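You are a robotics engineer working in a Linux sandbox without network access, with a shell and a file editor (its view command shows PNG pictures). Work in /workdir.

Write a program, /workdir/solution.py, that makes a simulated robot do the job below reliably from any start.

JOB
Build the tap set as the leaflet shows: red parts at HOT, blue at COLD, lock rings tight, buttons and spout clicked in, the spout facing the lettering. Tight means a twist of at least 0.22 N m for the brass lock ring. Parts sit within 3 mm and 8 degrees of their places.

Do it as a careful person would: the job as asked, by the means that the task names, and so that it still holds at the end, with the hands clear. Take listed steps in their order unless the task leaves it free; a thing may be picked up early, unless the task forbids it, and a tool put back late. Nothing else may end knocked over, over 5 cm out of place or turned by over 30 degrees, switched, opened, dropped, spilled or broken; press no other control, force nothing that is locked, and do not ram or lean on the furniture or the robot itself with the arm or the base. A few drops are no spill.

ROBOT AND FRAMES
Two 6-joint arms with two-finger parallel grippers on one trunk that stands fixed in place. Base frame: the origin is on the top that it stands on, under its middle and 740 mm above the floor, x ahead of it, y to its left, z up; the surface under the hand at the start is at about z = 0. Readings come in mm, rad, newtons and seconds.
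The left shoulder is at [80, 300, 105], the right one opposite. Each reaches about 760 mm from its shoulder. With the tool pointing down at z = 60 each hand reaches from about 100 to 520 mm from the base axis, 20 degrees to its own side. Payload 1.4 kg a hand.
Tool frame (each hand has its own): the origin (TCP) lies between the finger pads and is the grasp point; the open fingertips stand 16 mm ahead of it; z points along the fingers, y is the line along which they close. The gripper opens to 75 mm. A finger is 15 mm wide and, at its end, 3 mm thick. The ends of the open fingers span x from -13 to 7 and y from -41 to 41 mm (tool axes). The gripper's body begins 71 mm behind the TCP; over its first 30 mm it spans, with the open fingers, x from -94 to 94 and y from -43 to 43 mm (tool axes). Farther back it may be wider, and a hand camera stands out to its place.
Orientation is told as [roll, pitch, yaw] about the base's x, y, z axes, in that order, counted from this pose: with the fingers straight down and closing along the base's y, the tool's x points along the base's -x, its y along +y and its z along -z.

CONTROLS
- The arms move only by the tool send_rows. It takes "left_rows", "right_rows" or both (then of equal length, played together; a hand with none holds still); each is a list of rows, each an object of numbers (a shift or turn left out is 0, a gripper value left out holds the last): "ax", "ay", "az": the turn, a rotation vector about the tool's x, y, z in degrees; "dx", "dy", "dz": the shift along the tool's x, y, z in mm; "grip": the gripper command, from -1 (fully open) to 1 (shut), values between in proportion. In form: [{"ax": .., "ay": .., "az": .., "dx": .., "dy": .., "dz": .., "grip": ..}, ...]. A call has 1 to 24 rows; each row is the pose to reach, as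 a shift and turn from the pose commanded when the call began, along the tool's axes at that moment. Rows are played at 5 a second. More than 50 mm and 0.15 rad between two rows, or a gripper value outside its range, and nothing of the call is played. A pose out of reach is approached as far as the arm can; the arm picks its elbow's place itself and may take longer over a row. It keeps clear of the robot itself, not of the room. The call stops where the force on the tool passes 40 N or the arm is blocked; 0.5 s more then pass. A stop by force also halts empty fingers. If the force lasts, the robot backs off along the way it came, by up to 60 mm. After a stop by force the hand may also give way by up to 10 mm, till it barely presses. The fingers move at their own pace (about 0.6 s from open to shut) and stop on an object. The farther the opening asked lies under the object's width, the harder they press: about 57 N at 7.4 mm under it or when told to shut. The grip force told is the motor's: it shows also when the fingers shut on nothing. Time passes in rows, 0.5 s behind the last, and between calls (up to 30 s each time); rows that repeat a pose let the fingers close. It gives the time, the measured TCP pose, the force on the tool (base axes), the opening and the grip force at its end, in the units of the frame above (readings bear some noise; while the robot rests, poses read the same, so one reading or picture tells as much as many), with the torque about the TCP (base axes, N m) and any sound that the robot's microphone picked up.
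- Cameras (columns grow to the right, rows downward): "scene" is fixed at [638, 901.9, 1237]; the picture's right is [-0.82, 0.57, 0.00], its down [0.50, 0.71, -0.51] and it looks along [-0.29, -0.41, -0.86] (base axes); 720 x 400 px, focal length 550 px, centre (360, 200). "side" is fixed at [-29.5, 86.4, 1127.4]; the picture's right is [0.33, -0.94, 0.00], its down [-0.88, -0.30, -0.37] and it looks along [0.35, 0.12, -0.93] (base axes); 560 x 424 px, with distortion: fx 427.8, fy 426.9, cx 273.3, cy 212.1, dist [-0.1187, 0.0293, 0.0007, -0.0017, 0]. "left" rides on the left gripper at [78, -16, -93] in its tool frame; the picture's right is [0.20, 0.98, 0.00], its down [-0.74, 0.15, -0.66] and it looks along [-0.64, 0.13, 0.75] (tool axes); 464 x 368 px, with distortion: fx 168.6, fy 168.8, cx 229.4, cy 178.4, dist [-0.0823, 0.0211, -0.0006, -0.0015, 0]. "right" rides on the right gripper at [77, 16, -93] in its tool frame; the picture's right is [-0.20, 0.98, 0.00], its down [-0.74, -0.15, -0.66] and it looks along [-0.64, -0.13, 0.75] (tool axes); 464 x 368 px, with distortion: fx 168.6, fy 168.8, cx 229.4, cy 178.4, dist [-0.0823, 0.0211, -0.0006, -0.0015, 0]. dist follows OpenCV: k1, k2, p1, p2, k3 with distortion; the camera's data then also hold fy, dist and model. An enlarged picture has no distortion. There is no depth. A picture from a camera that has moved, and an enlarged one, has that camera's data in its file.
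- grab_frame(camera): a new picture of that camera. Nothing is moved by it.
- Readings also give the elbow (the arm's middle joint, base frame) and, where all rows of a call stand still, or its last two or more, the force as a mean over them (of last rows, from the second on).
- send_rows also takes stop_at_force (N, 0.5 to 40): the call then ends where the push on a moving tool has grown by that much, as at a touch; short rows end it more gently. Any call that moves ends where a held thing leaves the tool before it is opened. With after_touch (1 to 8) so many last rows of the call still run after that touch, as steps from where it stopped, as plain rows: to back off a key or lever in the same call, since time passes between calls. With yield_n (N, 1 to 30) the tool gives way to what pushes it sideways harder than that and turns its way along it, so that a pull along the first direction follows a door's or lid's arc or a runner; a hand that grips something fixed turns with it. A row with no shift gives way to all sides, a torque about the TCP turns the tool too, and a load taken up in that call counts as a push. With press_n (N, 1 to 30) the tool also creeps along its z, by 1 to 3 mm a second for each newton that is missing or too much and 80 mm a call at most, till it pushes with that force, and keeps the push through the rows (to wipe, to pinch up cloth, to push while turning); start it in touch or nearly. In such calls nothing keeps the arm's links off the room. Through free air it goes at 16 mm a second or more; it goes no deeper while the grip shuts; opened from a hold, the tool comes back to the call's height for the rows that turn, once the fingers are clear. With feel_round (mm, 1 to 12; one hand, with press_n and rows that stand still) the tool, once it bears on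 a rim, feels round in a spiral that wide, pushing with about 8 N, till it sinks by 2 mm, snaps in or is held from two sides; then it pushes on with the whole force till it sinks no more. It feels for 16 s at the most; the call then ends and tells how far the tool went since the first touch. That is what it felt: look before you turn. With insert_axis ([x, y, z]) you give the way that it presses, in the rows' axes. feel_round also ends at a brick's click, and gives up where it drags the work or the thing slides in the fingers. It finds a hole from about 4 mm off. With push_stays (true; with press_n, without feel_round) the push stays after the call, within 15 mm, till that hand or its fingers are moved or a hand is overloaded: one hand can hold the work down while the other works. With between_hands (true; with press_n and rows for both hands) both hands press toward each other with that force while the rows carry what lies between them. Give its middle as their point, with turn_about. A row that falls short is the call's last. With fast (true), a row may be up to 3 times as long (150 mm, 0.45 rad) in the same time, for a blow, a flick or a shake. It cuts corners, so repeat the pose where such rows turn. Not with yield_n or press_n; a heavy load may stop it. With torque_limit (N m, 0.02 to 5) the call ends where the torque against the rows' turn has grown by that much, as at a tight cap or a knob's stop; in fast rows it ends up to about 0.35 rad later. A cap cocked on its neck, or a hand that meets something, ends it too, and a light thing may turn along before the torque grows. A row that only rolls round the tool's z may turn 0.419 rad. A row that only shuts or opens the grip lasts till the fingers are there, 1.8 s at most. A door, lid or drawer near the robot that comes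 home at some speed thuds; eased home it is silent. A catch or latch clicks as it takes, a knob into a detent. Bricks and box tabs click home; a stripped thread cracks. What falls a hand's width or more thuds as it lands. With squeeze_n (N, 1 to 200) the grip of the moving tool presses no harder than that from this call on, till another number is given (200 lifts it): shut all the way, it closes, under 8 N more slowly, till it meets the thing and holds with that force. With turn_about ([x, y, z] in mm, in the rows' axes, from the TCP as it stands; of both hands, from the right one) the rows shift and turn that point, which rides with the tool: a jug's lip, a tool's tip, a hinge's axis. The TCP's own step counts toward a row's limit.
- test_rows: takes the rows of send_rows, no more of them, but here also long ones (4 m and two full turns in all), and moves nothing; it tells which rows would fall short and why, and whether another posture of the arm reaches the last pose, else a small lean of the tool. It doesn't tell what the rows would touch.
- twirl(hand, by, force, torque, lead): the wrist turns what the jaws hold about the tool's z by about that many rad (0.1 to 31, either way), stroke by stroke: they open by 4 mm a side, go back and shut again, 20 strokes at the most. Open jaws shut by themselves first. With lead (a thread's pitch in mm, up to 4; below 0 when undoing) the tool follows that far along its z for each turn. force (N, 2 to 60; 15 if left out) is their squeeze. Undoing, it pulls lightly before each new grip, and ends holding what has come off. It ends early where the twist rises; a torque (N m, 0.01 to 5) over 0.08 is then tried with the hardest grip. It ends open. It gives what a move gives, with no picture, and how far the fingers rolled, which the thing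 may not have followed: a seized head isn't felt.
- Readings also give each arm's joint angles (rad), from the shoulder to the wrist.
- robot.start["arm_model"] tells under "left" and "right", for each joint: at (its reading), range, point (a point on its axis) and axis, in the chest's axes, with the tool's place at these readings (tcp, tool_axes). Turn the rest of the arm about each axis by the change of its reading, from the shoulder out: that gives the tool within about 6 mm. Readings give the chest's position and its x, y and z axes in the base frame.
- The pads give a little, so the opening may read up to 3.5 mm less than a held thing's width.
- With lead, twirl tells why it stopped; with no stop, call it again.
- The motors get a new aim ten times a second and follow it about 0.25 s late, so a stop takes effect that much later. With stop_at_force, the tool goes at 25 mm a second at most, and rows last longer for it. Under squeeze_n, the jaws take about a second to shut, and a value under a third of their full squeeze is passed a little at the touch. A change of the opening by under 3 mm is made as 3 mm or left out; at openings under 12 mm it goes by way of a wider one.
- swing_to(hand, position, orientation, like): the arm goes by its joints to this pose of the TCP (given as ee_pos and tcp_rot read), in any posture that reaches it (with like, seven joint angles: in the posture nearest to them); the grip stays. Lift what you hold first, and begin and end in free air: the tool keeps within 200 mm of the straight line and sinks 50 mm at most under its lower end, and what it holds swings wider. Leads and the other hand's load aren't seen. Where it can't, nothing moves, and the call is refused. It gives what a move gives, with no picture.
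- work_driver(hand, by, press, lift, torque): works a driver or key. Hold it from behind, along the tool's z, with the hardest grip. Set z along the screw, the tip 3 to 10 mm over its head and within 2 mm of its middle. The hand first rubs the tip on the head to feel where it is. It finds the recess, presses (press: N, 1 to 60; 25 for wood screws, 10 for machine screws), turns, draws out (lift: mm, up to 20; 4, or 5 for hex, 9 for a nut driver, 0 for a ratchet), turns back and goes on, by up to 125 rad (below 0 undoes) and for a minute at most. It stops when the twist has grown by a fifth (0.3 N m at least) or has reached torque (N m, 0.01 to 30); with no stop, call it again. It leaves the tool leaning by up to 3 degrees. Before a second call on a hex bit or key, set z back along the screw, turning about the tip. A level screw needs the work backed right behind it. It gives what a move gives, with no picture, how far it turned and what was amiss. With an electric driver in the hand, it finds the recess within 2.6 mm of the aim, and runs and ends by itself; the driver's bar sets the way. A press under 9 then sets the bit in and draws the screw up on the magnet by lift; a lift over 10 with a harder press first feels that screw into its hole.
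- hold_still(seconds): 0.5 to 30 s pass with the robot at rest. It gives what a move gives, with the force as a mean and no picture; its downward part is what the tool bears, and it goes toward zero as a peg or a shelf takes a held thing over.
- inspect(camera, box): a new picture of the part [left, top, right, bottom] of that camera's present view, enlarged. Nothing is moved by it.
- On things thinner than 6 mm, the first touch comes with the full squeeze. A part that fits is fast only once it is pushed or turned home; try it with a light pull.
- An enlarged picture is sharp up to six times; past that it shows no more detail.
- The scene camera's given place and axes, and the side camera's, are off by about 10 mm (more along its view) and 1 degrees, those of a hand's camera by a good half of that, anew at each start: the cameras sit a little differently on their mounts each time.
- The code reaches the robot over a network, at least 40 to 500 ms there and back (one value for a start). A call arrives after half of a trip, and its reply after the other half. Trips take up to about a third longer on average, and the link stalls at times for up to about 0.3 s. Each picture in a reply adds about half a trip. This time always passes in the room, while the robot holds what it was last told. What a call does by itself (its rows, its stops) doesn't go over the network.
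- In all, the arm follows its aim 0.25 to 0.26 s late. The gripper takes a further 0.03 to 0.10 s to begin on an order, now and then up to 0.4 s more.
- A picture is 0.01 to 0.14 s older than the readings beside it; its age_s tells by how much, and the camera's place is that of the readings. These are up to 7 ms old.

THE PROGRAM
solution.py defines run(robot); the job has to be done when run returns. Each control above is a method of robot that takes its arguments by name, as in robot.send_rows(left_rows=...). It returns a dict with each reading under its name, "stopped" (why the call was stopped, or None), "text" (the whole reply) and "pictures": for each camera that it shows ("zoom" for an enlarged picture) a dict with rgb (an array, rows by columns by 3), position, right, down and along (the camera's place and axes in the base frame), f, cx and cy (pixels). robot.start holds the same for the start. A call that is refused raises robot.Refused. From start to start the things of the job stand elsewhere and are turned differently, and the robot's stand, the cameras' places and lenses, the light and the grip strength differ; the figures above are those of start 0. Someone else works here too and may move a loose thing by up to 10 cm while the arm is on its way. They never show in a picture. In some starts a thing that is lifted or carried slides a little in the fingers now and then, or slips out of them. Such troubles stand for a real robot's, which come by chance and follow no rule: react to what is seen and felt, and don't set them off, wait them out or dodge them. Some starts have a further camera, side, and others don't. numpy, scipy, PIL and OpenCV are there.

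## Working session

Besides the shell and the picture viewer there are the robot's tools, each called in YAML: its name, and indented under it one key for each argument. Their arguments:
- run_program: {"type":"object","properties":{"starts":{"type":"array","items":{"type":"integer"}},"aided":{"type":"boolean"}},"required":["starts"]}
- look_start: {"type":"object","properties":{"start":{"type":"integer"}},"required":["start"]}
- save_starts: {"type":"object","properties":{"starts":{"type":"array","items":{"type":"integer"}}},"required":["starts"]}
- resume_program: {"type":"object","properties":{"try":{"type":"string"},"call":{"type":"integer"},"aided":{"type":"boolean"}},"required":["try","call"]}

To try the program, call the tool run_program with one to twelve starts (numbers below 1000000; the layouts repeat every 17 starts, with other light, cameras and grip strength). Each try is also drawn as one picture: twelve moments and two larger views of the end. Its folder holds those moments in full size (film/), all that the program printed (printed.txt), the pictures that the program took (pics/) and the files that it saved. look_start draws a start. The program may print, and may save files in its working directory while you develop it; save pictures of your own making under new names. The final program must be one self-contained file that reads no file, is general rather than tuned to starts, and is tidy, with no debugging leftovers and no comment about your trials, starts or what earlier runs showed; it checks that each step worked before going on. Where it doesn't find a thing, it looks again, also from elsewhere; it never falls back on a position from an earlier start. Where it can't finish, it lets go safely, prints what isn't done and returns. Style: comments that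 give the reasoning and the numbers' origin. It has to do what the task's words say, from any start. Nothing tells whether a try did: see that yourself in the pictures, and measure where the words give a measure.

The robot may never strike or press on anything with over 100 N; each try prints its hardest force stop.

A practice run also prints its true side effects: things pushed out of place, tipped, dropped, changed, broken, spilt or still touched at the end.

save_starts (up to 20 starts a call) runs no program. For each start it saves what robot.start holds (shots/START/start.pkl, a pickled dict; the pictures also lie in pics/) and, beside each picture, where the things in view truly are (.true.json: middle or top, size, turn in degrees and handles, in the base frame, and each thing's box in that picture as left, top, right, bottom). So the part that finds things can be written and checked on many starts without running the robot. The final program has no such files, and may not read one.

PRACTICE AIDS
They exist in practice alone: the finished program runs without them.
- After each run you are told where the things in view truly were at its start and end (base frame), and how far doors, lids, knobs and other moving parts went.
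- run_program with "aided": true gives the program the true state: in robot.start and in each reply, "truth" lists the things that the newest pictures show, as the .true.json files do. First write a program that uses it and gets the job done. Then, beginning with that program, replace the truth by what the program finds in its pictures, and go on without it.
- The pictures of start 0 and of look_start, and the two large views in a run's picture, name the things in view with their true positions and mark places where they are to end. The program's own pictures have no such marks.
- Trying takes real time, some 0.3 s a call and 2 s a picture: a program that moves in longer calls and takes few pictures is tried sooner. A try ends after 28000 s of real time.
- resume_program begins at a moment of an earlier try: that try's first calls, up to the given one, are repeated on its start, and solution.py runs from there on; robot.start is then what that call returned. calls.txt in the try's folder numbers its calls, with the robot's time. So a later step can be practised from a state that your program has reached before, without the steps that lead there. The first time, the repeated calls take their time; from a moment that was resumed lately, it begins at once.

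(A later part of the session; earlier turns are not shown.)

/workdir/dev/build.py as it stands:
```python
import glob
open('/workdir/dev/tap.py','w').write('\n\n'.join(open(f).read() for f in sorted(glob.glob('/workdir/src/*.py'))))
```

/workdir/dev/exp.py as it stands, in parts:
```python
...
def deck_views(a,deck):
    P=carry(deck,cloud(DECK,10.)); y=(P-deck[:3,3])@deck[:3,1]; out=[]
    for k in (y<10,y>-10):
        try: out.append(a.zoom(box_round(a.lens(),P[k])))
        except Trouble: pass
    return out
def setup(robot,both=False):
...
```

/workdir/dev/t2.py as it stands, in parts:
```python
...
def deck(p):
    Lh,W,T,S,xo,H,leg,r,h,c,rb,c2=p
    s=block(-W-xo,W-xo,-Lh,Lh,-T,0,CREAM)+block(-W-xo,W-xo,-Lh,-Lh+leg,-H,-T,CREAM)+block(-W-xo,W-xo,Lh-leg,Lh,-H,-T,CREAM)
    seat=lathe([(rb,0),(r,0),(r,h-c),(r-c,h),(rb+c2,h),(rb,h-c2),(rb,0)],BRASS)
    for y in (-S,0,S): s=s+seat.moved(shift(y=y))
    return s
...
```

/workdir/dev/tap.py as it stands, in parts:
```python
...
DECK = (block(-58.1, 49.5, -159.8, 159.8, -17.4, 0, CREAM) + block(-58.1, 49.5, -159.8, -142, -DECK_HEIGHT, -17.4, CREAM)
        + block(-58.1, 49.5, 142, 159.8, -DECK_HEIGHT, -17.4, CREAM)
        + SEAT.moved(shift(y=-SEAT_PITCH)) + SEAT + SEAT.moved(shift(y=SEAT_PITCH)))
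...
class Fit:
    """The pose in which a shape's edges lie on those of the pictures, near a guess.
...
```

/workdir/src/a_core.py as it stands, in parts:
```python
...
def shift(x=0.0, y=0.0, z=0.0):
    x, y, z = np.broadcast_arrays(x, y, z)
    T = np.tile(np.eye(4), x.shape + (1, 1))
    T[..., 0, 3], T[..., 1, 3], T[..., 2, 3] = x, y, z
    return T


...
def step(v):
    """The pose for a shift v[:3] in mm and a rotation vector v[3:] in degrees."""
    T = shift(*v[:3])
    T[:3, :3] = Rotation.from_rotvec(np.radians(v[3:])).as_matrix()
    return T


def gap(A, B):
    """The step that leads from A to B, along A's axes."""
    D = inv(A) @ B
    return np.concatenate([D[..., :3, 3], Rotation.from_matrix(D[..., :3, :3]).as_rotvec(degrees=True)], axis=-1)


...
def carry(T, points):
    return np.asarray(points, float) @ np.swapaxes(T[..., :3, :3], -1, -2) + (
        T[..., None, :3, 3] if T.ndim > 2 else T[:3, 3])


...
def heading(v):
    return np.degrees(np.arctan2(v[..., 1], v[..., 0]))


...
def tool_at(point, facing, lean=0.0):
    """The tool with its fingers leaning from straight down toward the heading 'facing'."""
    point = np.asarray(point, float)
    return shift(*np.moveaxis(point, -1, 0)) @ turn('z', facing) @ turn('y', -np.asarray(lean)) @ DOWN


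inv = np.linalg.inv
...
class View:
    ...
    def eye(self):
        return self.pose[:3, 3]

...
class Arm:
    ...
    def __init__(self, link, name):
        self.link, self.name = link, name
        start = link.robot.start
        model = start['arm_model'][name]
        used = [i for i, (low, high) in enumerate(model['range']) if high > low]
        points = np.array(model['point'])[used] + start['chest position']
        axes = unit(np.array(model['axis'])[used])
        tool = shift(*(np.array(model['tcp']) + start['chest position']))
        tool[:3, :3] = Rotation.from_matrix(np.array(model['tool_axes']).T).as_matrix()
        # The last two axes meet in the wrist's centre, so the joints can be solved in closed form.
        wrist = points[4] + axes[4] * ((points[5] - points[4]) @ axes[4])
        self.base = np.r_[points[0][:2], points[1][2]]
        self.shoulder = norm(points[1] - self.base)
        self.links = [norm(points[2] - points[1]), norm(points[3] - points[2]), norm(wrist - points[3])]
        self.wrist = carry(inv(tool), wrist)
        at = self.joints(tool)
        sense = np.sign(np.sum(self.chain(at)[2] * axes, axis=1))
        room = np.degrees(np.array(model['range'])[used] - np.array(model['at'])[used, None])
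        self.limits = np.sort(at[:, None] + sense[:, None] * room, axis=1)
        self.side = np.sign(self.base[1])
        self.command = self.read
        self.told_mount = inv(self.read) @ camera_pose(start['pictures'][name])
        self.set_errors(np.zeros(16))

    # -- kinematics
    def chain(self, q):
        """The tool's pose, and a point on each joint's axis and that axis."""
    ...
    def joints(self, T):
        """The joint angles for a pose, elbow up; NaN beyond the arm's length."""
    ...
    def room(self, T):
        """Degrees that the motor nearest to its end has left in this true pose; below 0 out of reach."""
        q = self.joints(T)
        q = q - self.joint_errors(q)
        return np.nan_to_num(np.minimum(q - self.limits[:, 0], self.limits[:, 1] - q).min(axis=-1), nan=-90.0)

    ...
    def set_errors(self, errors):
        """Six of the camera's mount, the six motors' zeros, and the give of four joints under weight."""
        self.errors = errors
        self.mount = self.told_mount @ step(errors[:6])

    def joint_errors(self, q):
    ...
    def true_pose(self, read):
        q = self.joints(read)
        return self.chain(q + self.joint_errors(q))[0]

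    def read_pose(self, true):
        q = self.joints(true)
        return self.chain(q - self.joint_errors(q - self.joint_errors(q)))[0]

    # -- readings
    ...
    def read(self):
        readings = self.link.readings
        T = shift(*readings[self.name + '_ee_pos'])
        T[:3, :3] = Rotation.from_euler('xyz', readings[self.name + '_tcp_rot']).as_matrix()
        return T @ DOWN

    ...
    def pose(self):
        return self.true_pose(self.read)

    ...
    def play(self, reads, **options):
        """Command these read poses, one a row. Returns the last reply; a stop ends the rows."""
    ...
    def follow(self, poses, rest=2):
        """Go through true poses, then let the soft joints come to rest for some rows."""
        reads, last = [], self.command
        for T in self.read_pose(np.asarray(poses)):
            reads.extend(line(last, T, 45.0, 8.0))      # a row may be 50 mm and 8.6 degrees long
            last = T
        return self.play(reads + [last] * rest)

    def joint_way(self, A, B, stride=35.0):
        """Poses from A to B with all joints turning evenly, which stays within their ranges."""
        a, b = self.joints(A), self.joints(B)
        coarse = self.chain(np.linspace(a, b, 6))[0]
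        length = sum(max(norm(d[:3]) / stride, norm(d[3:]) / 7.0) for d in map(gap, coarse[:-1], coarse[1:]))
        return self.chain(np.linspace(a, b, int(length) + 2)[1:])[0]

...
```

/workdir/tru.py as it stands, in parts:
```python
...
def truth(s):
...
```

```bash
cd /workdir && cat src/e_room.py src/f_calib.py dev/exp.py dev/parts0.py dev/dims.json
```

```text
# ----------------------------------------------------------------------------------------------
# Room to move
# ----------------------------------------------------------------------------------------------

@functools.lru_cache(64)
def cloud(shape, spacing):
    return shape.scatter(int(shape.areas.sum() / spacing ** 2))[0]


@functools.lru_cache(64)
def hand_cloud(opening):
    """Points on the hand, densest at the fingertips, which come nearest to things."""
    corners = np.array(prism(FINGER, DARK).skins[0][0][1:-1])
    rails = [np.linspace(a, b, n).reshape(-1, 3) for a, b, n in zip(corners[:-1], corners[1:], (2, 6, 7, 2))]
    tip = np.linspace(corners[-2:, :2].reshape(-1, 3), corners[-2:, :1:-1].reshape(-1, 3), 2).reshape(-1, 3)
    finger = np.vstack([*rails, tip, corners.mean(axis=1)]) + [0, opening / 2, 0]
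    return np.vstack([finger, finger * [1, -1, 1], cloud(BODY, 28.0), cloud(CAMERA, 20.0), cloud(WRIST, 35.0)])


class Heights:
    """The height of whatever stands at each place, for keeping clear of it."""

    CELL, CORNER, SIZE = 2.0, np.array([-300.0, -1100.0]), (650, 1100)

    def __init__(self, things):
        self.maps = {0: np.zeros(self.SIZE, np.float32)}
        for shape, pose in things:
            points = carry(pose, cloud(shape, 1.2 if shape.radius < 200 else 2.5))
            np.maximum.at(self.maps[0], self.cells(points), points[:, 2].astype(np.float32))

    def cells(self, points):
        index = np.clip(((points[..., :2] - self.CORNER) / self.CELL).astype(int), 0, np.subtract(self.SIZE, 1))
        return index[..., 0], index[..., 1]

    def at(self, points, margin):
        """The greatest height within this margin of each point."""
        if margin not in self.maps:
            disc = cv2.getStructuringElement(cv2.MORPH_ELLIPSE, (2 * int(margin / self.CELL) + 1,) * 2)
            self.maps[margin] = cv2.dilate(self.maps[0], disc)
        return self.maps[margin][self.cells(points)]

    def clearance(self, poses, points, margin):
        """For each pose, how far the lowest of the points stays over what is within the margin."""
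        placed = carry(poses, points)
        return np.min(placed[..., 2] - self.at(placed, margin), axis=-1)

    def shows(self, eyes, points):
        """Whether nothing stands between each eye and each point."""
        ways = unit(eyes[..., None, :] - points)
        return np.all([self.at(p, 2) <= p[..., 2] + 2 for p in (points + ways * d for d in (8, 16, 28, 42, 60, 80, 110, 150))], axis=0)


def plan_route(arm, goal, heights, points):
    """True poses from where the arm is to the goal that keep these points (tool axes) well clear."""
    a, b = arm.joints(arm.pose), arm.joints(goal)
    folded = arm.joints(arm.around(0, 200, 270, 35))
    # Two waypoints: each end drawn some way toward a high, folded posture, and a little at random.
    draws = np.random.default_rng(0).random((160, 2, 8))
    draws[0] = [0, 0.5, 0.5, 0.5, 0.5, 0.5, 0.5, 0.5]
    ends = np.array([a, b])
    vias = ends + draws[..., :1] * (folded - ends) * [0, 1, 1, 1, 0.7, 0] + (draws[..., 2:] - 0.5) * [20, 30, 30, 30, 0, 0] * draws[..., 1:2]
    knots = np.concatenate([np.tile(a, (len(vias), 1, 1)), np.clip(vias, *(arm.limits + [8, -8]).T), np.tile(b, (len(vias), 1, 1))], axis=1)
    knots[0, 1:3] = a, b
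    shares = np.r_[0:1:5j, 1.1:1.9:9j, 2:3:5j]
    blend = np.maximum(1 - np.abs(shares[:, None] - np.arange(4)), 0)
    poses = arm.chain(blend @ knots)[0]
    lengths = norm(np.diff(carry(poses, [(0, 0, 0), (0, 0, -150)]), axis=1), axis=-1).mean(axis=-1)
    # The arm trails and cuts corners by up to 20 mm, and a part not yet seen may stand 76 mm high.
    placed = carry(poses, points)
    lack = sum(weight * np.maximum(level + 10 - placed[..., 2], 0).max(axis=-1)
               for weight, level in ((1.0, heights.at(placed, 6)), (0.15, heights.at(placed, 24)), (0.03, 76.0)))
    costs = np.sum(lengths * (1 + (lack[:, 1:] + lack[:, :-1]) / 2), axis=1)
    best = arm.chain(knots[np.argmin(costs)])[0]
    return np.concatenate([arm.joint_way(A, B) for A, B in zip(best[:-1], best[1:])])
# ----------------------------------------------------------------------------------------------
# Calibration
# ----------------------------------------------------------------------------------------------

# Likely sizes of an arm's errors, in the order of Arm.set_errors: the camera's (from the robot's
# description), the motors' zeros (the wrist's are the largest), and the joints' give.
LIKELY_ERRORS = np.array([4, 4, 7, 0.6, 0.6, 0.6, 0.7, 0.7, 0.7, 3, 3, 3, 0.15, 0.15, 0.5, 0.7])


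def box_round(view, points, rim=12):
    """The smallest box of the picture's proportions that holds those of the points that are in view."""
    pixels = view.project(points)
    pixels = pixels[view.inside(pixels, -20)]
    if not len(pixels):
        raise Trouble('the place to look at is out of view')
    low, high = pixels.min(axis=0) - rim, pixels.max(axis=0) + rim
    half = view.size / 2 * np.clip(np.max((high - low) / view.size), 1 / 6, 0.95)      # sharp up to six times
    middle = np.clip((low + high) / 2, half, view.size - half)
    return np.r_[middle - half, middle + half]


class Calibration:
    """Finds the arms' errors and the deck's place from sightings of the fingertips and of the deck."""

    def __init__(self, arms):
        self.arms, self.deck, self.fingers, self.sightings = arms, None, {}, []

    def see_fingers(self, arm):
        tips = fingers(round(arm.opening, 1), 4)
        view = arm.zoom(box_round(arm.lens(), carry(arm.pose, cloud(fingers(round(arm.opening, 1), 3), 3.0)), 25))
        offsets = grid((16, 2), (16, 2), (28, 4)) @ view.pose[:3, :3].T      # four times the likely error
        found = offsets[np.argmax(edge_scores(tips, view.hand, offsets, view, 1.2))]
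        fit = Fit(tips, shift(*found) @ view.hand, [view], [4, 4, 4, 0.7, 0.7, 0.7], past_hand=False)
        if fit.quality < 0.55:
            return False
        self.fingers[arm] = inv(view.pose) @ fit.pose
        self.solve()
        return True

    def add(self, view, fit):
        # Besides the fit's own error, the joints' play moves the deck by some 0.4 mm and 0.15 degrees.
        spread = inv(fit.information + 0.01 * np.eye(6)) * 4 + np.diag([0.4, 0.4, 0.4, 0.15, 0.15, 0.12]) ** 2
        self.sightings.append((view.arm, view.read, inv(view.pose) @ fit.pose, np.linalg.cholesky(inv(spread)).T))
        if self.deck is None:
            self.deck = shift(*fit.pose[:2, 3], DECK_HEIGHT) @ turn('z', heading(fit.pose[:, 0]))
        self.solve()

    def solve(self):
        def misfit(x):
            deck = shift(x[0], x[1], DECK_HEIGHT) @ turn('z', x[2])
            parts = []
            for arm, errors in zip(self.arms, x[3:].reshape(2, -1)):
                arm.set_errors(errors)
                parts.append(errors / LIKELY_ERRORS)
                if arm in self.fingers:
                    parts.append(gap(arm.mount @ self.fingers[arm], np.eye(4)) / [0.3, 0.3, 0.3, 0.4, 0.4, 0.4])
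                own = [s[1:] for s in self.sightings if s[0] is arm]
                if own:
                    reads, seen, weights = map(np.array, zip(*own))
                    parts.append((weights @ gap(arm.true_pose(reads) @ arm.mount @ seen, deck)[..., None]).ravel())
            return np.concatenate(parts)

        place = np.zeros(3) if self.deck is None else np.r_[self.deck[:2, 3], heading(self.deck[:, 0])]
        self.result = least_squares(misfit, np.concatenate([place, *(arm.errors for arm in self.arms)]), loss='soft_l1', f_scale=2.0)
        x = self.result.x
        misfit(x)
        if self.sightings:
            self.deck = shift(x[0], x[1], DECK_HEIGHT) @ turn('z', x[2])
"""helpers for experiments"""
import sys,pickle; sys.path.insert(0,'/workdir/dev')
from tap import *
np.set_printoptions(suppress=True,linewidth=200,precision=2)
def deck_guesses(view):
    t=tints(view); P,w=blobs(view,(t[...,0]>0.6)&(t[...,1]>0.0),DECK_HEIGHT+7)
    P=P[(w>16)&(w<42)&(norm(P-view.eye,axis=1)<600)]
    for a,b in itertools.combinations(P,2):
        if 160<norm(a-b)<240:
            for c in P:
                if norm(c-(a+b)/2)<12:
                    for h in (0,180): yield shift(*((a+b+c)/3-[0,0,7]))@turn('z',heading(b-a)+90+h)
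def deck_views(a,deck):
    P=carry(deck,cloud(DECK,10.)); y=(P-deck[:3,3])@deck[:3,1]; out=[]
    for k in (y<10,y>-10):
        try: out.append(a.zoom(box_round(a.lens(),P[k])))
        except Trouble: pass
    return out
def setup(robot,both=False):
    L=Link(robot); arms=[Arm(L,h) for h in ('left','right')]; C=Calibration(arms)
    for a in arms:
        T=a.pose; a.follow(line(T,shift(z=45)@T@turn('y',-10)),0)
        a.follow(a.joint_way(a.pose,a.around(0,230,230,30)),3); print(a.name,C.see_fingers(a))
    for a in arms:
        if C.deck is not None: break
        for f in (0,-25):
            a.follow(a.joint_way(a.pose,a.around(f,230,230,30)),3)
            v=a.look(); fs=[Fit(DECK,g,[v],[10,10,10,3,3,3],(5,4,3,2,1,.5,.3)) for g in deck_guesses(v)]
            if fs and max(f.quality for f in fs)>.62: C.add(v,max(fs,key=lambda f:f.quality)); break
        a.follow(a.joint_way(a.pose,a.around(0,230,230,30)),3)
    a=min(arms,key=lambda a:norm(a.base-C.deck[:3,3]))
    for x,y,z,lean,spin,side in ((-70,0,170,25,0,0),(-40,-80,125,15,35,0),(-50,80,125,15,-35,10),(-90,0,115,0,0,-12),(-20,0,150,30,-30,-15),(-20,60,140,25,40,15),(-60,-60,110,8,-20,15),(-10,0,110,15,0,0)):
        p=carry(C.deck,[x,y,z]); T=tool_at(p,heading(p-a.base)+spin,lean)@turn('x',side)
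        if a.room(T)<3: print('skip',x,y,z); continue
        a.follow(a.joint_way(a.pose,T),3); V=deck_views(a,C.deck)
        f=Fit(DECK,C.deck,V,[5,5,5,2,2,2],(4,2,1,.5,.3,.2)); print(round(f.quality,2),gap(C.deck,f.pose)); C.add(V[0],f)
    print('errors',a.errors,'deck',C.deck[:3,3],heading(C.deck[:,0]),'cost',C.result.cost)
    return L,arms,C,a
from parts0 import *
def fixed(arms,me):
    out=[(lathe([(0,0),(65,0),(65,500),(0,500)],DARK),shift(10,0,0))]
    for a in arms:
        out.append((lathe([(0,0),(60,0),(60,150),(0,150)],DARK),shift(*a.base[:2],0)))
        if a is not me: out+=[(lathe([(0,0),(75,0),(75,400),(0,400)],DARK),shift(*(a.base[:2]+k*(a.pose[:2,3]-a.base[:2])),0)) for k in (.4,.8,1.1)]
    return out
def goto(a,T,H,rest=3,extra=None):
    pts=hand_cloud(round(a.opening))
    if extra is not None: pts=np.vstack([pts,extra])
    a.follow(plan_route(a,T,H,pts),rest)
from tap import *
def valve(p,col=RED):
    rb,zb,zf0,rf,zf1,rc,zc0,zc1,rc1,rs,zs,q,zq,rp,zt,ct,cb,zq1,q1=p
    return (lathe([(0,0),(rb-cb,0),(rb,cb),(rb,zb),(rb,zf0),(rf,zf0),(rf,zf1),(rc,zf1),(rc,zc0),(rc1,zc1),(rs,zc1),(rs,zs),(0,zs)],[col,col,col,BRASS,BRASS,BRASS,BRASS,col,col,col,BRASS,BRASS],32)
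      +prism([(-q,q,-q,q,zs),(-q,q,-q,q,zq),(-q1,q1,-q1,q1,zq1)],BRASS)+lathe([(rp,zq1),(rp,zt-ct),(rp-ct,zt),(0,zt)],BRASS,16))
def ring(p):
    r0,r,h,c,rh,t=p
    return lathe([(14,0),(r0,0),(r,h-c),(r-c,h),(rh,h),(rh,h-t),(14,h-t)],BRASS)
def bell(p):
    r0,z0,r1,z1,r2,z2,r3,z3,r4,z4,r5,z5,rh,zh=p
    return lathe([(20,0),(r0,0),(r0,z0),(r1,z1),(r2,z2),(r3,z3),(r4,z4),(r5,z5),(rh,zh),(rh,zh-2)],CHROME)
def handle(p):
    r0,z0,r1,z1,r2,z2,r3,z3,r4,z4,r5,h,q,za,ra0,ra1,l1,ra2,l2=p
    s=lathe([(5,0),(r0,0),(r0,z0),(r1,z1),(r2,z2),(r3,z3),(r4,z4),(r5,h),(6,h)],GOLD,32)+Shape((np.array([[(-k,-k,z),(k,-k,z),(k,k,z),(-k,k,z)] for k,z in ((6,h),(q,h),(q,0))],float),GOLD))
    arm=lathe([(ra0,13),(ra1,l1),(ra2,l2),(0,l2+.5)],CHROME,16).moved(shift(z=za)@turn('y',90))
    for a in range(4): s=s+arm.moved(turn('z',90*a))
    return s
def button(p,col=RED):
    r,h,c,cz=p
    return lathe([(0,0),(r,0),(r,h-cz),(r-c,h),(0,h)],col,32)
def collar(p):
    r,z0,r1,h,rh,zh=p
    return lathe([(rh,0),(r,0),(r,z0),(r1,h),(rh,zh),(rh,0)],GOLD)
def spout(p):
    rs,c,zs,rf,zf0,rf1,zf1,rt,za,R,end,rn,n0,n1=p
    s=lathe([(0,0),(rs-c,0),(rs,c),(rs,zs),(rf,zs),(rf,zf0),(rf1,zf1),(rt,zf1),(rt,za)],[BRASS]*3+[CHROME]*5,24)
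    frames=shift(x=-R,z=za)@turn('y',-np.linspace(0,end,15))@shift(x=R)
    a=np.arange(24)*2*np.pi/24; s=s+Shape((carry(frames,np.c_[rt*np.cos(a),rt*np.sin(a),0*a]),CHROME))
    return s+lathe([(rt,0),(rt,n0),(rn,n0),(rn,n1),(0,n1)],[CHROME,GOLD,GOLD,GOLD],24).moved(frames[-1])
P0=dict(valve=[9,7.6,22,12.5,25,7,31.9,34,5,5,44,3.5,64,2.6,76,.8,.8,66.3,2.6],ring=[17.6,18,16,1,7.55,3],bell=[27,2,22.4,4.5,22.2,22,21,27.5,18,32.5,12.5,36.8,5.5,38],
 handle=[10,4,14,6,16.3,11,16.2,15.5,14.6,20.7,9,22,3.8,12.8,4,6,24,4,28],button=[8.5,12.5,1,1],collar=[27,7,19,13.6,14.1,13.6],spout=[8.8,1.2,21,15.5,23,10.5,27,10.5,81,40,150,10.8,0,12])
FREE=dict(valve=[0,1,3,4,5,6,7,9,11,12,13],ring=[0,1,3,4],bell=[0,1,2,3,4,6,8,10,12],handle=[0,2,4,6,8,9,10,12,13,14,15,17,18],button=[0,2,3],collar=[0,1,2,3,4,5],spout=[0,2,3,7,8,9,10,11,13])
BUILD=dict(valve=valve,ring=ring,bell=bell,handle=handle,button=button,collar=collar,spout=spout)
def kind(name): return [k for k in ('block','leaflet','collar','valve','ring','bell','handle','button','spout') if k in name][0]
BLOCK=block(-35,35,-100,100,0,26,WOOD)
LEAF=prism([(-210,210,-96.5,96,0),(-210,210,90,96.5,265)],CREAM)
def rough(t):
    k=kind(t['name']); T=shift(*t['centre'][:2],0)@turn('z',t['yaw'])
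    if k=='block': return BLOCK,T
    if k=='leaflet': return LEAF,T
    if k=='spout': return lathe([(0,0),(80,0),(80,t['foot_top_z'][1]),(0,t['foot_top_z'][1])],CHROME),T
    return BUILD[k](P0[k]),T
{"valve": [8.88, 7.87, 22.0, 12.47, 24.99, 6.99, 31.92, 34.07, 5.0, 4.97, 44.0, 3.5, 63.84, 2.58, 76.0, 0.8, 0.8, 66.3, 2.6], "ring": [17.78, 18.24, 16.0, 1.04, 7.72, 3.0], "bell": [27.02, 2.91, 22.42, 5.85, 22.54, 22.0, 20.84, 27.5, 18.75, 32.5, 13.61, 36.8, 5.47, 38.0], "handle": [10.13, 4.0, 13.76, 6.0, 16.65, 11.0, 16.8, 15.5, 14.78, 20.95, 9.0, 22.0, 3.73, 13.97, 3.93, 5.62, 24.0, 4.93, 26.52], "button": [8.53, 12.5, 1.27, 1.53], "collar": [26.82, 8.89, 18.86, 13.95, 14.03, 13.96], "spout": [8.86, 1.2, 21.01, 16.31, 23.0, 10.5, 27.0, 10.54, 81.68, 39.48, 148.34, 11.99, 0.0, 14.34]}
```

```bash
cd /workdir && cat dev/lm.py dev/lm2.py dev/draw.py dev/geo.py dev/geo2.py solution.py dev/fake.py tru.py dev/mont.py; cat shots/12/pics/000_scene.true.json | head -c 2500; ls shots/12 shots/12/pics
```

```text
from geo2 import *
import glob
out={}
for s in (12,1,5):
    D,err,name,deck=pickle.load(open(f'/workdir/runs/011_start{s}/geo.pkl','rb')); L=Link(fake(s)); A=Arm(L,name); A.set_errors(err); S=[]
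    for k in ('valve','bell','ring','collar','button','handle'):
        sh=BUILD[k](P[k])
        for t,V in load(k,[s]):
            T=start_pose(k,t,V,sh)
            for v in V:
                f=Fit(sh,T,[v],[2,2,2,.4,.4,2],(1,.7,.5,.3,.2)); S.append((k,v.read,inv(v.pose)@f.pose,f.information,np.r_[t['centre'][:2],0]))
    fs=sorted(glob.glob(f'/workdir/runs/011_start{s}/pics/*_zoom.json')); V=[]
    for f in fs:
        j=json.load(open(f)); j['rgb']=cv2.imread(f[:-4]+'png')[...,::-1].copy(); V.append(View(j,A))
    fv=V[0 if name=='left' else 1]; tips=fingers(round(A.opening,1),4); ff=Fit(tips,fv.hand,[fv],[4,4,4,.7,.7,.7],past_hand=False); fing=inv(fv.pose)@ff.pose
    V=V[2:len(V)-len(D)]
    for a,b in zip(V[::2],V[1::2]):
        f=Fit(DECK,deck,[a,b],[5,5,5,2,2,2],(2,1,.5,.3,.2)); S.append(('deck',a.read,inv(a.pose)@f.pose,f.information,None))
    out[s]=(S,fing,err,name,deck); print(s,len(S))
pickle.dump(out,open('lm.pkl','wb'))
from geo2 import *
out=pickle.load(open('lm.pkl','rb'))
def run(s,terms,show=False):
    S,fing,err,name,deck=out[s]; A=Arm(Link(fake(s)),name); reads=np.array([x[1] for x in S]); Q=A.joints(reads); seen=np.array([x[2] for x in S]); isd=np.array([x[0]=='deck' for x in S])
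    W=np.array([np.linalg.cholesky(inv(inv(x[3]+.01*np.eye(6))*6+np.diag([.25,.25,.25,.1,.1,.1] if x[0]=='deck' else [.3,.3,.3,.3,.3,1000])**2)).T for x in S])
    A.set_errors(np.r_[np.zeros(12),1,1,1,1]); TAU=A.joint_errors(Q); base0=A.base.copy(); l0=list(A.links); w0=A.wrist.copy()
    sizes=dict(mount=[5,5,8,.6,.6,.6],off=[2,2,2,4,4,4],flex=[.3,.3,1,1],bxy=[8,8],bz=[5],btilt=[1,1],links=[3,3,3],gain=[1]*6,tool=[3,3,3],H=[2],sin=[.5]*12,lash=[.3]*6,trot=[3,3,3])
    sig=np.concatenate([[100]*3]+[sizes[t] for t in terms]); DQ=np.sign(np.diff(Q,axis=0,prepend=Q[:1]))
    def f(x):
        p={t:np.zeros(len(v)) for t,v in sizes.items()}; i=3
        for t in terms: p[t]=x[i:i+len(sizes[t])]; i+=len(sizes[t])
        A.links=l0+p['links']; q=Q+p['off']+TAU*np.r_[0,p['flex'],0]+(Q-Q.mean(0))*p['gain']/100+np.sin(np.radians(Q))*p['sin'][:6]+np.cos(np.radians(Q))*p['sin'][6:]+DQ*p['lash']
        B=shift(*base0[:2],0)@step(np.r_[p['bxy'],p['bz'],p['btilt'],0])@shift(*-base0[:2],0); mount=A.told_mount@step(p['mount'])
        X=B@A.chain(q)[0]@step(np.r_[p['tool'],p['trot']])@mount@seen; dk=shift(x[0]+deck[0,3],x[1]+deck[1,3],55+p['H'][0])@turn('z',x[2]+heading(deck[:,0]))
        G=np.array([dk if e[0]=='deck' else shift(*e[4])@turn('z',heading(T[:,0])) for e,T in zip(S,X)]); f.r=gap(X,G); f.p=p
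        return np.r_[(W@f.r[...,None]).ravel(),gap(mount@fing,np.eye(4))/[.3,.3,.3,.4,.4,.4],x/sig]
    r=least_squares(f,np.zeros(len(sig)),loss='soft_l1',f_scale=2); f(r.x)
    print(s,' '.join(terms[2:]).ljust(34),round(r.cost),'parts',f.r[~isd,:3].std(0),'deck',f.r[isd].std(0))
    if show:
        print('     ',{t:np.round(f.p[t],2).tolist() for t in terms},r.x[:3])
        print('      z by kind',{k:round(float(np.mean([-e[2] for e,x in zip(f.r,S) if x[0]==k])),2) for k in dict.fromkeys(x[0] for x in S)})
if __name__=='__main__':
  for s in out:
    for extra in ('','flex','bxy','bxy bz btilt','bxy bz btilt flex','bxy bz btilt flex links','bxy bz btilt flex gain','bxy bz btilt flex tool','bxy bz btilt flex trot','bxy bz btilt flex H'):
        run(s,['mount','off']+extra.split(),extra.endswith(('flex','links','gain')) and 'bz' in extra)
import sys; sys.path.insert(0,'/workdir/dev')
from tap import *
from mont import mont
np.set_printoptions(suppress=True,linewidth=200,precision=2)
def overlay(view,items,k=2,gamma=0.8,crop=None,own=True):
    """items: (shape,pose) list"""
    im=((view.rgb[...,::-1]/255.)**gamma*255).astype(np.uint8); im=cv2.resize(im,None,fx=k,fy=k,interpolation=cv2.INTER_CUBIC)
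    allp=[]
    for shape,pose in items:
        n,a=shape.edges(carry(inv(pose),view.eye),max(3.0/view.scale(carry(pose,shape.middle)),0.2))
        P=carry(pose,shape.marks(n,a)[0]); P=P[in_sight(view,P,[o for o in items if o[0] is not shape or o[1] is not pose]+(view.own() if own else []))]
        U=(view.project(P)+0.5)*k-0.5; allp.append(U)
        for u in U: cv2.circle(im,(int(u[0]*16),int(u[1]*16)),10,(0,255,0),-1,cv2.LINE_AA,4)
    if crop and sum(map(len,allp)):
        U=np.vstack(allp); c=(U.min(0)+U.max(0))/2; h=(U.max(0)-U.min(0)).max()*0.5*crop
        im=cv2.getRectSubPix(im,(int(2*h),int(2*h)),tuple(map(float,c)))
    return im
def show(ims,cols=3,w=620,out='a'): mont(ims,f'/workdir/view/{out}.png',cols,w)
from bundle import *
from parts0 import *
from fake import fake
import pickle
def load(k,starts=(12,1,5)):
    out=[]
    for s in starts:
        D,err,name,deck=pickle.load(open(f'/workdir/runs/011_start{s}/geo.pkl','rb')); L=Link(fake(s)); A=Arm(L,name); A.set_errors(err)
        V=[(t,View(p,A)) for t,p,op in D if kind(t['name'])==k]
        if V: out.append((V[0][0],[v for t,v in V]))
    return out
if __name__=='__main__':
    ims=[]
    for k in sys.argv[1:]:
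        for t,V in load(k): ims+=[v.rgb[::-1,::-1,::-1].copy() for v in V]
    show(ims,6,320)
from geo import *
import json,os
PF='/workdir/dev/dims.json'; P=dict(P0); 
if os.path.exists(PF): P.update(json.load(open(PF)))
def start_pose(k,t,V,sh):
    T=shift(*t['centre'][:2],0)@turn('z',t['yaw'])
    if k=='spout':
        c=np.array(t['centre'],float); best=[]
        for yaw in range(0,360,10):
            for Rr in ([turn('x',90),turn('x',-90)] if t['tilt']>45 else [np.eye(4)]):
                G=shift(*c)@turn('z',yaw)@Rr@shift(*-sh.middle); offs=grid((15,3),(15,3),(6,3)); sc=sum(edge_scores(sh,G,offs,v,2.5) for v in V); best.append((sc.max(),shift(*offs[sc.argmax()])@G))
        return max((Fit(sh,g,V,[5]*6,(4,3,2,1,.5)) for s,g in sorted(best,key=lambda x:-x[0])[:4]),key=lambda f:f.quality).pose
    offs=grid((10,1),(10,1),(0,1)); sc=sum(edge_scores(sh,T,offs,v,1.) for v in V); T=shift(*offs[sc.argmax()])@T
    return Fit(sh,T,V,[3,3,1,.1,.1,2],(1.5,1,.6)).pose
def oth(T): return [(BLOCK,shift(342-4,69,0)@turn('z',-2+90))] if abs(T[1,3]-134)<10 else [(BLOCK,shift(304-4,-27+5,0)@turn('z',-10+90))] if abs(T[1,3]+32)<10 and T[0,3]>340 else []
if __name__=='__main__':
  ims=[]
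  for k in sys.argv[1:]:
    b=BUILD[k]; G=[]; sh=b(P[k])
    for t,V in load(k):
        T=start_pose(k,t,V,sh); print(k,t['centre'],t['yaw'],T[:3,3],heading(T[:,0]).round(1))
        G+=[[T,[v]] for v in V]
    first=[g[0] for g in G]
    sg=np.zeros(len(P[k])); sg[FREE[k]]=1
    for g in G: g[0]=Fit(sh,g[0],g[1],[1.5,1.5,1.5,.15,.15,.5],(1,.7,.5,.3),others=oth(g[0])).pose
    p=bundle(b,P[k],G,sg,[.8,.8,.8,.15,.15,.3] if k!='spout' else [1,1,1,.6,.6,.6],(.3,.3,.25,.2,.2,.15,.15) if k!='spout' else (1,.8,.6,.5,.4,.3,.3,.2),verbose=False,others=lambda i:oth(G[i][0])); print(k,p); P[k]=list(np.round(p,2))
    d=np.array([gap(f,g[0]) for f,g in zip(first,G)]); print('  pose shifts',d.mean(0),d.std(0),'z',np.mean([g[0][2,3] for g in G]))
    sh=b(p); ims+=[overlay(g[1][0],[(sh,g[0])],k=2,crop=1.15)[::-1,::-1].copy() for g in (G[::3] if len(G)>12 else G[::2])][:4]
  json.dump(P,open(PF+'.new','w')); show(ims,4,480)
import sys; sys.path.insert(0,'/workdir/dev')
from exp import *
def run(robot):
    L,arms,C,a=setup(robot); tr=robot.start['truth']; out=[]
    H=Heights([rough(t) for t in tr]+[(DECK,C.deck)]+fixed(arms,a)); pts=hand_cloud(75); done=set()
    rng=np.random.default_rng(0)
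    for t in sorted(tr,key=lambda t:norm(np.array(t['centre'])-a.base)):
        k=kind(t['name']); c=np.array(t['centre'],float)
        if k in ('block','leaflet') or k in done or norm((c-a.base)[:2])>560: continue
        done.add(k); n=4000; f=heading(c-a.base)+rng.uniform(-80,80,n); lean=rng.uniform(-15,45,n)
        T=tool_at(c+np.c_[rng.uniform(-60,60,(n,2)),rng.uniform(20,130,n)],f,lean)@turn('x',rng.uniform(-25,25,n))
        T=T[a.room(T)>4]; T=T[H.clearance(T,pts,16)>15]; cam=T@a.mount; X=carry(inv(cam),c[None])[:,0]; R=norm(t['size'])/2
        ok=(X[:,1]+R*.8<-0.02*X[:,2])&(X[:,1]-R>-0.95*X[:,2])&(abs(X[:,0])+R<1.0*X[:,2])&H.shows(cam[:,:3,3],c[None]+[0,0,t['size'][2]*0+3]+0*cam[:,None,:3,3])[:,0] if 0 else (X[:,1]+R*.8<-0.02*X[:,2])&(X[:,1]-R>-0.95*X[:,2])&(abs(X[:,0])+R<1.0*X[:,2])
        T=T[ok]; d=unit(cam[ok,:3,3]-c); dist=norm(X[ok],axis=1); got=[]
        if not len(T): continue
        for i in range(6):
            sc=(np.min([angle(d,d[j]) for j in got],0) if got else -d[:,2]*60)-dist*0.15
            j=sc.argmax(); got.append(j); goto(a,T[j],H)
            v=a.lens(); pic=L.call('inspect',camera=a.name,box=[int(x) for x in box_round(v,c+grid((1,1),(1,1),(1,1))*np.array(t['size'] if k!='spout' else (130,130,60))*.5,4)])['pictures']['zoom']
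            out.append((t,pic,a.opening))
    print(done)
    pickle.dump((out,a.errors,a.name,C.deck),open('geo.pkl','wb'))
import pickle,types
def fake(s):
    d=pickle.load(open(f'/workdir/shots/{s}/start.pkl','rb')) if isinstance(s,int) else s
    return types.SimpleNamespace(start=d)
import json,glob,pickle
def truth(s):
    out=[]
    for c in ['scene','side','left','right']:
        try: t=json.load(open(f'/workdir/shots/{s}/pics/000_{c}.true.json'))['things']
        except FileNotFoundError: continue
        for x in t:
            if not any(y['name']==x['name'] and y['centre']==x['centre'] for y in out): out.append(x)
    return sorted(out,key=lambda x:x['name'])
import sys,cv2,numpy as np,os
def mont(files,out,cols=3,w=464,flip=False,label=True):
    ims=[]
    for f in files:
        im=cv2.imread(f) if isinstance(f,str) else f
        if flip: im=im[::-1,::-1].copy()
        im=cv2.resize(im,(w,int(im.shape[0]*w/im.shape[1])),interpolation=cv2.INTER_AREA if im.shape[1]>w else cv2.INTER_CUBIC)
        if label and isinstance(f,str): cv2.putText(im,os.path.basename(f)[:-4],(3,12),0,0.42,(0,255,255),1)
        ims.append(im)
    H=max(i.shape[0] for i in ims)
    ims=[np.pad(i,((0,H-i.shape[0]),(0,0),(0,0))) for i in ims]
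    while len(ims)%cols: ims.append(ims[0]*0)
    cv2.imwrite(out,np.vstack([np.hstack(ims[i:i+cols]) for i in range(0,len(ims),cols)]))
if __name__=='__main__':
    a=sys.argv[1:]; flip=a[0]=='-f'
    if flip: a=a[1:]
    mont(a[2:],'/workdir/view/a.png',int(a[0]),int(a[1]),flip)
{"time_s": 0.0, "things": [{"name": "red valve", "centre": [312.0, 143.0, 38.0], "size": [25.0, 25.0, 76.0], "yaw": -12.0, "tilt": 0, "foot_top_z": [0.0, 76.0], "box": [238, 160, 247, 175]}, {"name": "silver bell cover", "centre": [295.0, -435.0, 19.0], "size": [54.0, 54.0, 38.0], "yaw": -76.0, "tilt": 0, "foot_top_z": [0.0, 38.0], "box": [443, 184, 464, 204]}, {"name": "gold cross handle", "centre": [411.0, -645.0, 11.0], "size": [57.0, 57.0, 22.0], "yaw": 105.0, "tilt": 0, "foot_top_z": [0.0, 22.0], "box": [522, 150, 543, 170]}, {"name": "blue valve", "centre": [184.0, -67.0, 38.0], "size": [25.0, 25.0, 76.0], "yaw": 91.0, "tilt": 0, "foot_top_z": [0.0, 76.0], "box": [309, 213, 319, 226]}, {"name": "silver bell cover", "centre": [450.0, -219.0, 19.0], "size": [54.0, 54.0, 38.0], "yaw": -100.0, "tilt": 0, "foot_top_z": [0.0, 38.0], "box": [369, 125, 388, 145]}, {"name": "gold cross handle", "centre": [315.0, -560.0, 11.0], "size": [57.0, 57.0, 22.0], "yaw": 59.0, "tilt": 0, "foot_top_z": [0.0, 22.0], "box": [491, 181, 511, 199]}, {"name": "gold spout collar", "centre": [163.0, 66.0, 7.0], "size": [54.0, 54.0, 14.0], "yaw": -89.0, "tilt": 0, "foot_top_z": [0.0, 14.0], "box": [253, 215, 274, 236]}, {"name": "brass lock ring", "centre": [180.0, 238.0, 8.0], "size": [36.0, 36.0, 16.0], "yaw": 177.0, "tilt": 0, "foot_top_z": [0.0, 16.0], "box": [194, 206, 208, 221]}, {"name": "red button", "centre": [185.0, -18.0, 6.0], "size": [17.0, 17.0, 12.0], "yaw": 175.0, "tilt": 0, "foot_top_z": [0.0, 13.0],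 "box": [293, 216, 300, 224]}, {"name": "brass lock ring", "centre": [413.0, 236.0, 8.0], "size": [36.0, 36.0, 16.0], "yaw": -59.0, "tilt": 0, "foot_top_z": [0.0, 16.0], "box": [210, 128, 224, 141]}, {"name": "blue button", "centre": [235.0, -171.0, 6.0], "size": [17.0, 17.0, 12.0], "yaw": -6.0, "tilt": 0, "foot_top_z": [0.0, 13.0], "box": [352, 203, 358, 211]}, {"name": "silver spout", "centre": [454.0, 78.0, 14.0], "size": [33.0, 108.0, 133.0], "yaw": 164.0, "tilt": 93, "foot_top_z": [-7.0, 35.0], "box": [249, 105, 296, 141]}, {"name": "tap set leaflet", "centre": [631.0, -249.0, 133.0], "size": [420.0, 193.0, 265.0], "yaw": -81.0, "tilt": 0, "foot_top_z": [0.0, 265.0], "box": [314, 1, 481, 115]}, {"name": "valve block", "centre": [342.0, 69.0, 13.0], "size": [70.0, 200.0, 26.0], "yaw": -92.0, "tilt": 0, "foot_top_z": [0.0, 26.0], "box": [251, 126, 291, 199]}]}shots/12:
pics
start.pkl

shots/12/pics:
000_left.json
000_left.png
000_left.true.json
000_right.json
000_right.png
000_right.true.json
000_scene.json
000_scene.png
000_scene.true.json
000_side.json
000_side.png
000_side.true.json
```

look_start:
  start: 12

```text
clock: 0.0
left_ee_pos: [396.2, 296.3, 115.0]
left_tcp_rot: [-0.005, 0.019, 0.002]
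left_ft_force: [0.1, 0.1, 0.1]
left_torque: [0.02, 0.01, 0.01]
left_opening: 75.0
left_grip_force: 0.0
left_joint angles: [0.007, 0.44, 0.0, 1.328, 1.391, 1.566, 0.009]
left_elbow: [193.1, 298.9, 344.0]
right_ee_pos: [397.7, -296.4, 120.7]
right_tcp_rot: [0.007, 0.028, 0.014]
right_ft_force: [-0.4, 0.6, 0.3]
right_torque: [-0.02, -0.01, 0.01]
right_opening: 75.0
right_grip_force: 0.0
right_joint angles: [0.007, 0.457, 0.0, 1.283, 1.429, 1.564, -0.005]
right_elbow: [196.8, -299.0, 341.9]
chest position: [-0.1, 0.2, 105.0]
chest axes: [[1.0, 0.0, 0.0], [0.0, 1.0, 0.0], [0.0, 0.0, 1.0]]
pictures: runs/012_start12/pics/000_scene.png, runs/012_start12/pics/000_right.png, runs/012_start12/pics/000_left.png, runs/012_start12/pics/000_side.png
```

View /workdir/runs/012_start12/pics/000_scene.png

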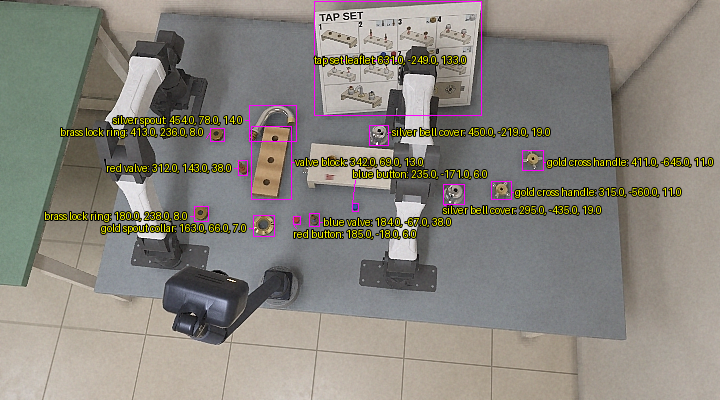

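```bash
cd /workdir && python3 -c "
from tru import truth
import numpy as np
for s in range(17):
    t=truth(s)
    print(s,' | '.join('%s %d,%d'%(''.join(w[0] for w in x['name'].split()),x['centre'][0],x['centre'][1])+(' z%d'%x['foot_top_z'][0] if abs(x['foot_top_z'][0])>1 else '')+(' t%d'%x['tilt'] if x['tilt'] else '') for x in t))
"
```

```text
0 bb 121,122 | bv 121,463 | blr 361,613 | blr 233,543 | gch 221,-167 | gch 223,-69 | gsc 613,480 | rb 118,378 | rv 408,296 | sbc 196,299 | sbc 314,-90 | ss 406,413 z-7 t93 | tsl 560,102 | vb 294,455
1 bb 194,-221 | bv 149,-157 | blr 249,191 | blr 377,182 | gch 148,-547 | gch 492,-636 | gsc 514,209 | rb 267,-191 | rv 265,-119 | sbc 320,-497 | sbc 231,-293 | ss 497,65 z-7 t93 | tsl 618,-321 | vb 344,55
2 bb 182,-374 | bv 547,-23 | blr 158,73 | blr 329,184 | gch 357,-628 | gch 325,-510 | gsc 439,106 | rb 121,-145 | rv 414,-231 | sbc 412,-366 | sbc 209,-473 | ss 348,-60 z-9 t89 | tsl 591,-320 | vb 252,-11
3 bb 183,266 | bv 148,221 | blr 230,620 | blr 361,636 | gch 409,-98 | gch 232,-191 | gsc 118,492 | rb 209,435 | rv 406,212 | sbc 292,0 | sbc 422,98 | ss 362,413 z-17 t96 | tsl 627,214 | vb 344,508
4 bb 253,-213 | bv 252,-388 | blr 189,136 | blr 354,55 | gch 506,-594 | gch 311,-679 | gsc 177,60 | rb 145,-206 | rv 378,172 | sbc 155,-507 | sbc 315,-556 | ss 476,8 z-7 t93 | tsl 629,-317 | vb 353,-33
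5 bb 266,-226 | bv 272,-299 | blr 121,89 | blr 292,103 | gch 427,-686 | gch 119,-426 | gsc 491,47 | rb 209,-193 | rv 218,-254 | sbc 461,-582 | sbc 295,-681 | ss 361,-78 z3 t2 | tsl 609,-268 | vb 304,-27
6 bb 214,-263 | bv 178,-29 | blr 157,136 | blr 263,219 | gch 342,-512 | gch 128,-589 | gsc 507,77 | rb 206,-140 | rv 109,-68 | sbc 412,-630 | sbc 490,-541 | ss 422,5 z-7 t93 | tsl 637,-239 | vb 344,55
7 bb 172,-178 | bv 406,-97 | blr 136,197 | blr 264,146 | gch 334,-548 | gch 173,-558 | gsc 458,190 | rb 234,-130 | rv 66,52 | sbc 126,-414 | sbc 307,-425 | ss 435,53 z-12 t113 | tsl 578,-172 | vb 344,55
8 bv 425,-91 | blr 380,267 | blr 477,243 | gch 225,-554 | gch 405,-434 | gsc 225,198 | rv 480,92 | sbc 220,-351 | sbc 440,-278 | ss 602,89 z-7 t93 | tsl 630,-243 | vb 344,55
9 bb 176,-287 | bv 102,-189 | blr 168,145 | blr 356,196 | gch 550,-463 | gch 315,-525 | gsc 155,18 | rb 174,-146 | rv 261,-187 | sbc 449,-361 | sbc 257,-371 | ss 403,-6 z3 t2 | tsl 639,-134 | vb 337,31
10 bb 183,-190 | bv 402,-146 | blr 443,171 | blr 420,251 | gch 402,-511 | gch 349,-640 | gsc 156,111 | rb 243,-139 | rv 317,261 | sbc 178,-365 | sbc 165,-270 | ss 390,81 z-9 t92 | tsl 585,-215 | vb 345,50
11 bb 268,-322 | bv 191,-16 | blr 111,47 | blr 356,40 | gch 502,-705 | gch 135,-414 | gsc 205,70 | rb 175,-174 | rv 133,-234 | sbc 183,-586 | sbc 522,-559 | ss 441,-70 z-15 t95 | tsl 623,-239 | vb 356,-66
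12 bb 235,-171 | bv 184,-67 | blr 180,238 | blr 413,236 | gch 411,-645 | gch 315,-560 | gsc 163,66 | rb 185,-18 | rv 312,143 | sbc 295,-435 | sbc 450,-219 | ss 454,78 z-7 t93 | tsl 631,-249 | vb 342,69
13 bb 175,-232 | bv 378,250 | blr 128,216 | blr 316,182 | gch 243,-426 | gch 349,-466 | gsc 495,198 | rb 245,-71 | rv 252,-196 | sbc 429,-255 | sbc 421,-375 | ss 473,93 z-7 t93 | tsl 624,-237 | vb 343,61
14 bb 223,-181 | bv 227,195 | blr 208,269 | blr 371,217 | gch 372,-517 | gch 176,-457 | gsc 464,167 | rb 153,-20 | rv 395,135 | sbc 147,-241 | sbc 476,-424 | ss 425,47 z-40 t69 | tsl 594,-107 | vb 313,75
15 bb 159,-238 | bv 9,-122 | blr -19,207 | blr 162,180 | gch 87,-626 | gch 322,-260 | gsc 378,91 | rb 122,-127 | rv 218,205 | sbc 217,-433 | sbc 244,-559 | ss 262,-9 z3 t2 | tsl 518,-198 | vb 199,33
16 bb 235,-332 | bv 141,116 | blr 218,176 | blr 329,199 | gch 200,-475 | gch 81,-505 | gsc 423,270 | rb 227,-204 | rv 632,137 | sbc 156,-335 | sbc 292,-465 | ss 421,99 z-7 t93 | tsl 568,-285 | vb 344,55
```

```bash
cd /workdir && python3 - <<'E'
import re
s=open('src/a_core.py').read()
s=s.replace('''        self.set_errors(np.zeros(16))
''','''        self.set_errors(np.zeros(21))
''')
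s=s.replace('''        """Six of the camera's mount, the six motors' zeros, and the give of four joints under weight."""
        self.errors = errors
        self.mount = self.told_mount @ step(errors[:6])
''','''        """Six of the camera's mount, the six motors' zeros, the give of four joints, five of the arm's foot."""
        self.errors = errors
        self.mount = self.told_mount @ step(errors[:6])
        self.foot = shift(*self.base[:2]) @ step(np.r_[errors[16:], 0]) @ shift(*-self.base[:2])
''')
s=s.replace('''        q = self.joints(T)
        q = q - self.joint_errors(q)
        return np.nan''','''        q = self.motors(T)
        return np.nan''')
s=s.replace('''        return self.chain(q + self.joint_errors(q))[0]

    def read_pose(self, true):
        q = self.joints(true)
        return self.chain(q - self.joint_errors(q - self.joint_errors(q)))[0]
''','''        return self.foot @ self.chain(q + self.joint_errors(q))[0]

    def motors(self, true):
        """The angles that the motors read in this true pose."""
        q = self.joints(inv(self.foot) @ true)
        return q - self.joint_errors(q - self.joint_errors(q))

    def read_pose(self, true):
        return self.chain(self.motors(true))[0]
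''')
open('src/a_core.py','w').write(s)
s=open('src/f_calib.py').read()
s=s.replace("3, 3, 3, 0.15, 0.15, 0.5, 0.7])","3, 3, 3, 0.15, 0.15, 0.5, 0.7, 3, 3, 4, 0.7, 1.0])").replace("[4, 4, 7, 0.6, 0.6, 0.6, 0.7, 0.7, 0.7,","[4, 4, 7, 0.6, 0.6, 0.6, 0.7, 0.4, 0.4,")
open('src/f_calib.py','w').write(s)
E
python3 dev/build.py
cat > solution.py <<'E'
import sys; sys.path.insert(0,'/workdir/dev')
from exp import *
def run(robot):
    L,arms,C,a=setup(robot); log=[]; lash=[]
    p=carry(C.deck,[-40,0,120]); T=tool_at(p,heading(p-a.base),8)
    a.follow(a.joint_way(a.pose,T),3); q0=a.joints(a.command)
    amp=np.array([.1,.1,.1,.2,.2,.2])
    for k in np.r_[0:10,10:-10:-1,-10:1]:
        a.play([a.chain(q0+amp*k)[0]]*2); log.append((amp*k,a.joints(a.read)-q0,L.readings[a.name+'_ft_force'],L.readings[a.name+'_joint angles']))
    for j in range(6):
        for s in (1,-1):
            d=np.eye(6)[j]*s*(2 if j<3 else 4)
            a.play([a.chain(q0+d*k)[0] for k in (1,1,.7,.4,.2,0,0,0)])
            V=deck_views(a,C.deck); f=Fit(DECK,C.deck,V,[5,5,5,2,2,2],(2,1,.5,.3,.2))
            hand=C.deck@inv(f.pose)@V[0].hand
            lash.append((j,s,a.joints(a.read)-q0,a.motors(hand)-a.joints(a.read),gap(C.deck,f.pose)))
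    pickle.dump((log,lash),open('log.pkl','wb'))
E
```

```text
(no output)
```

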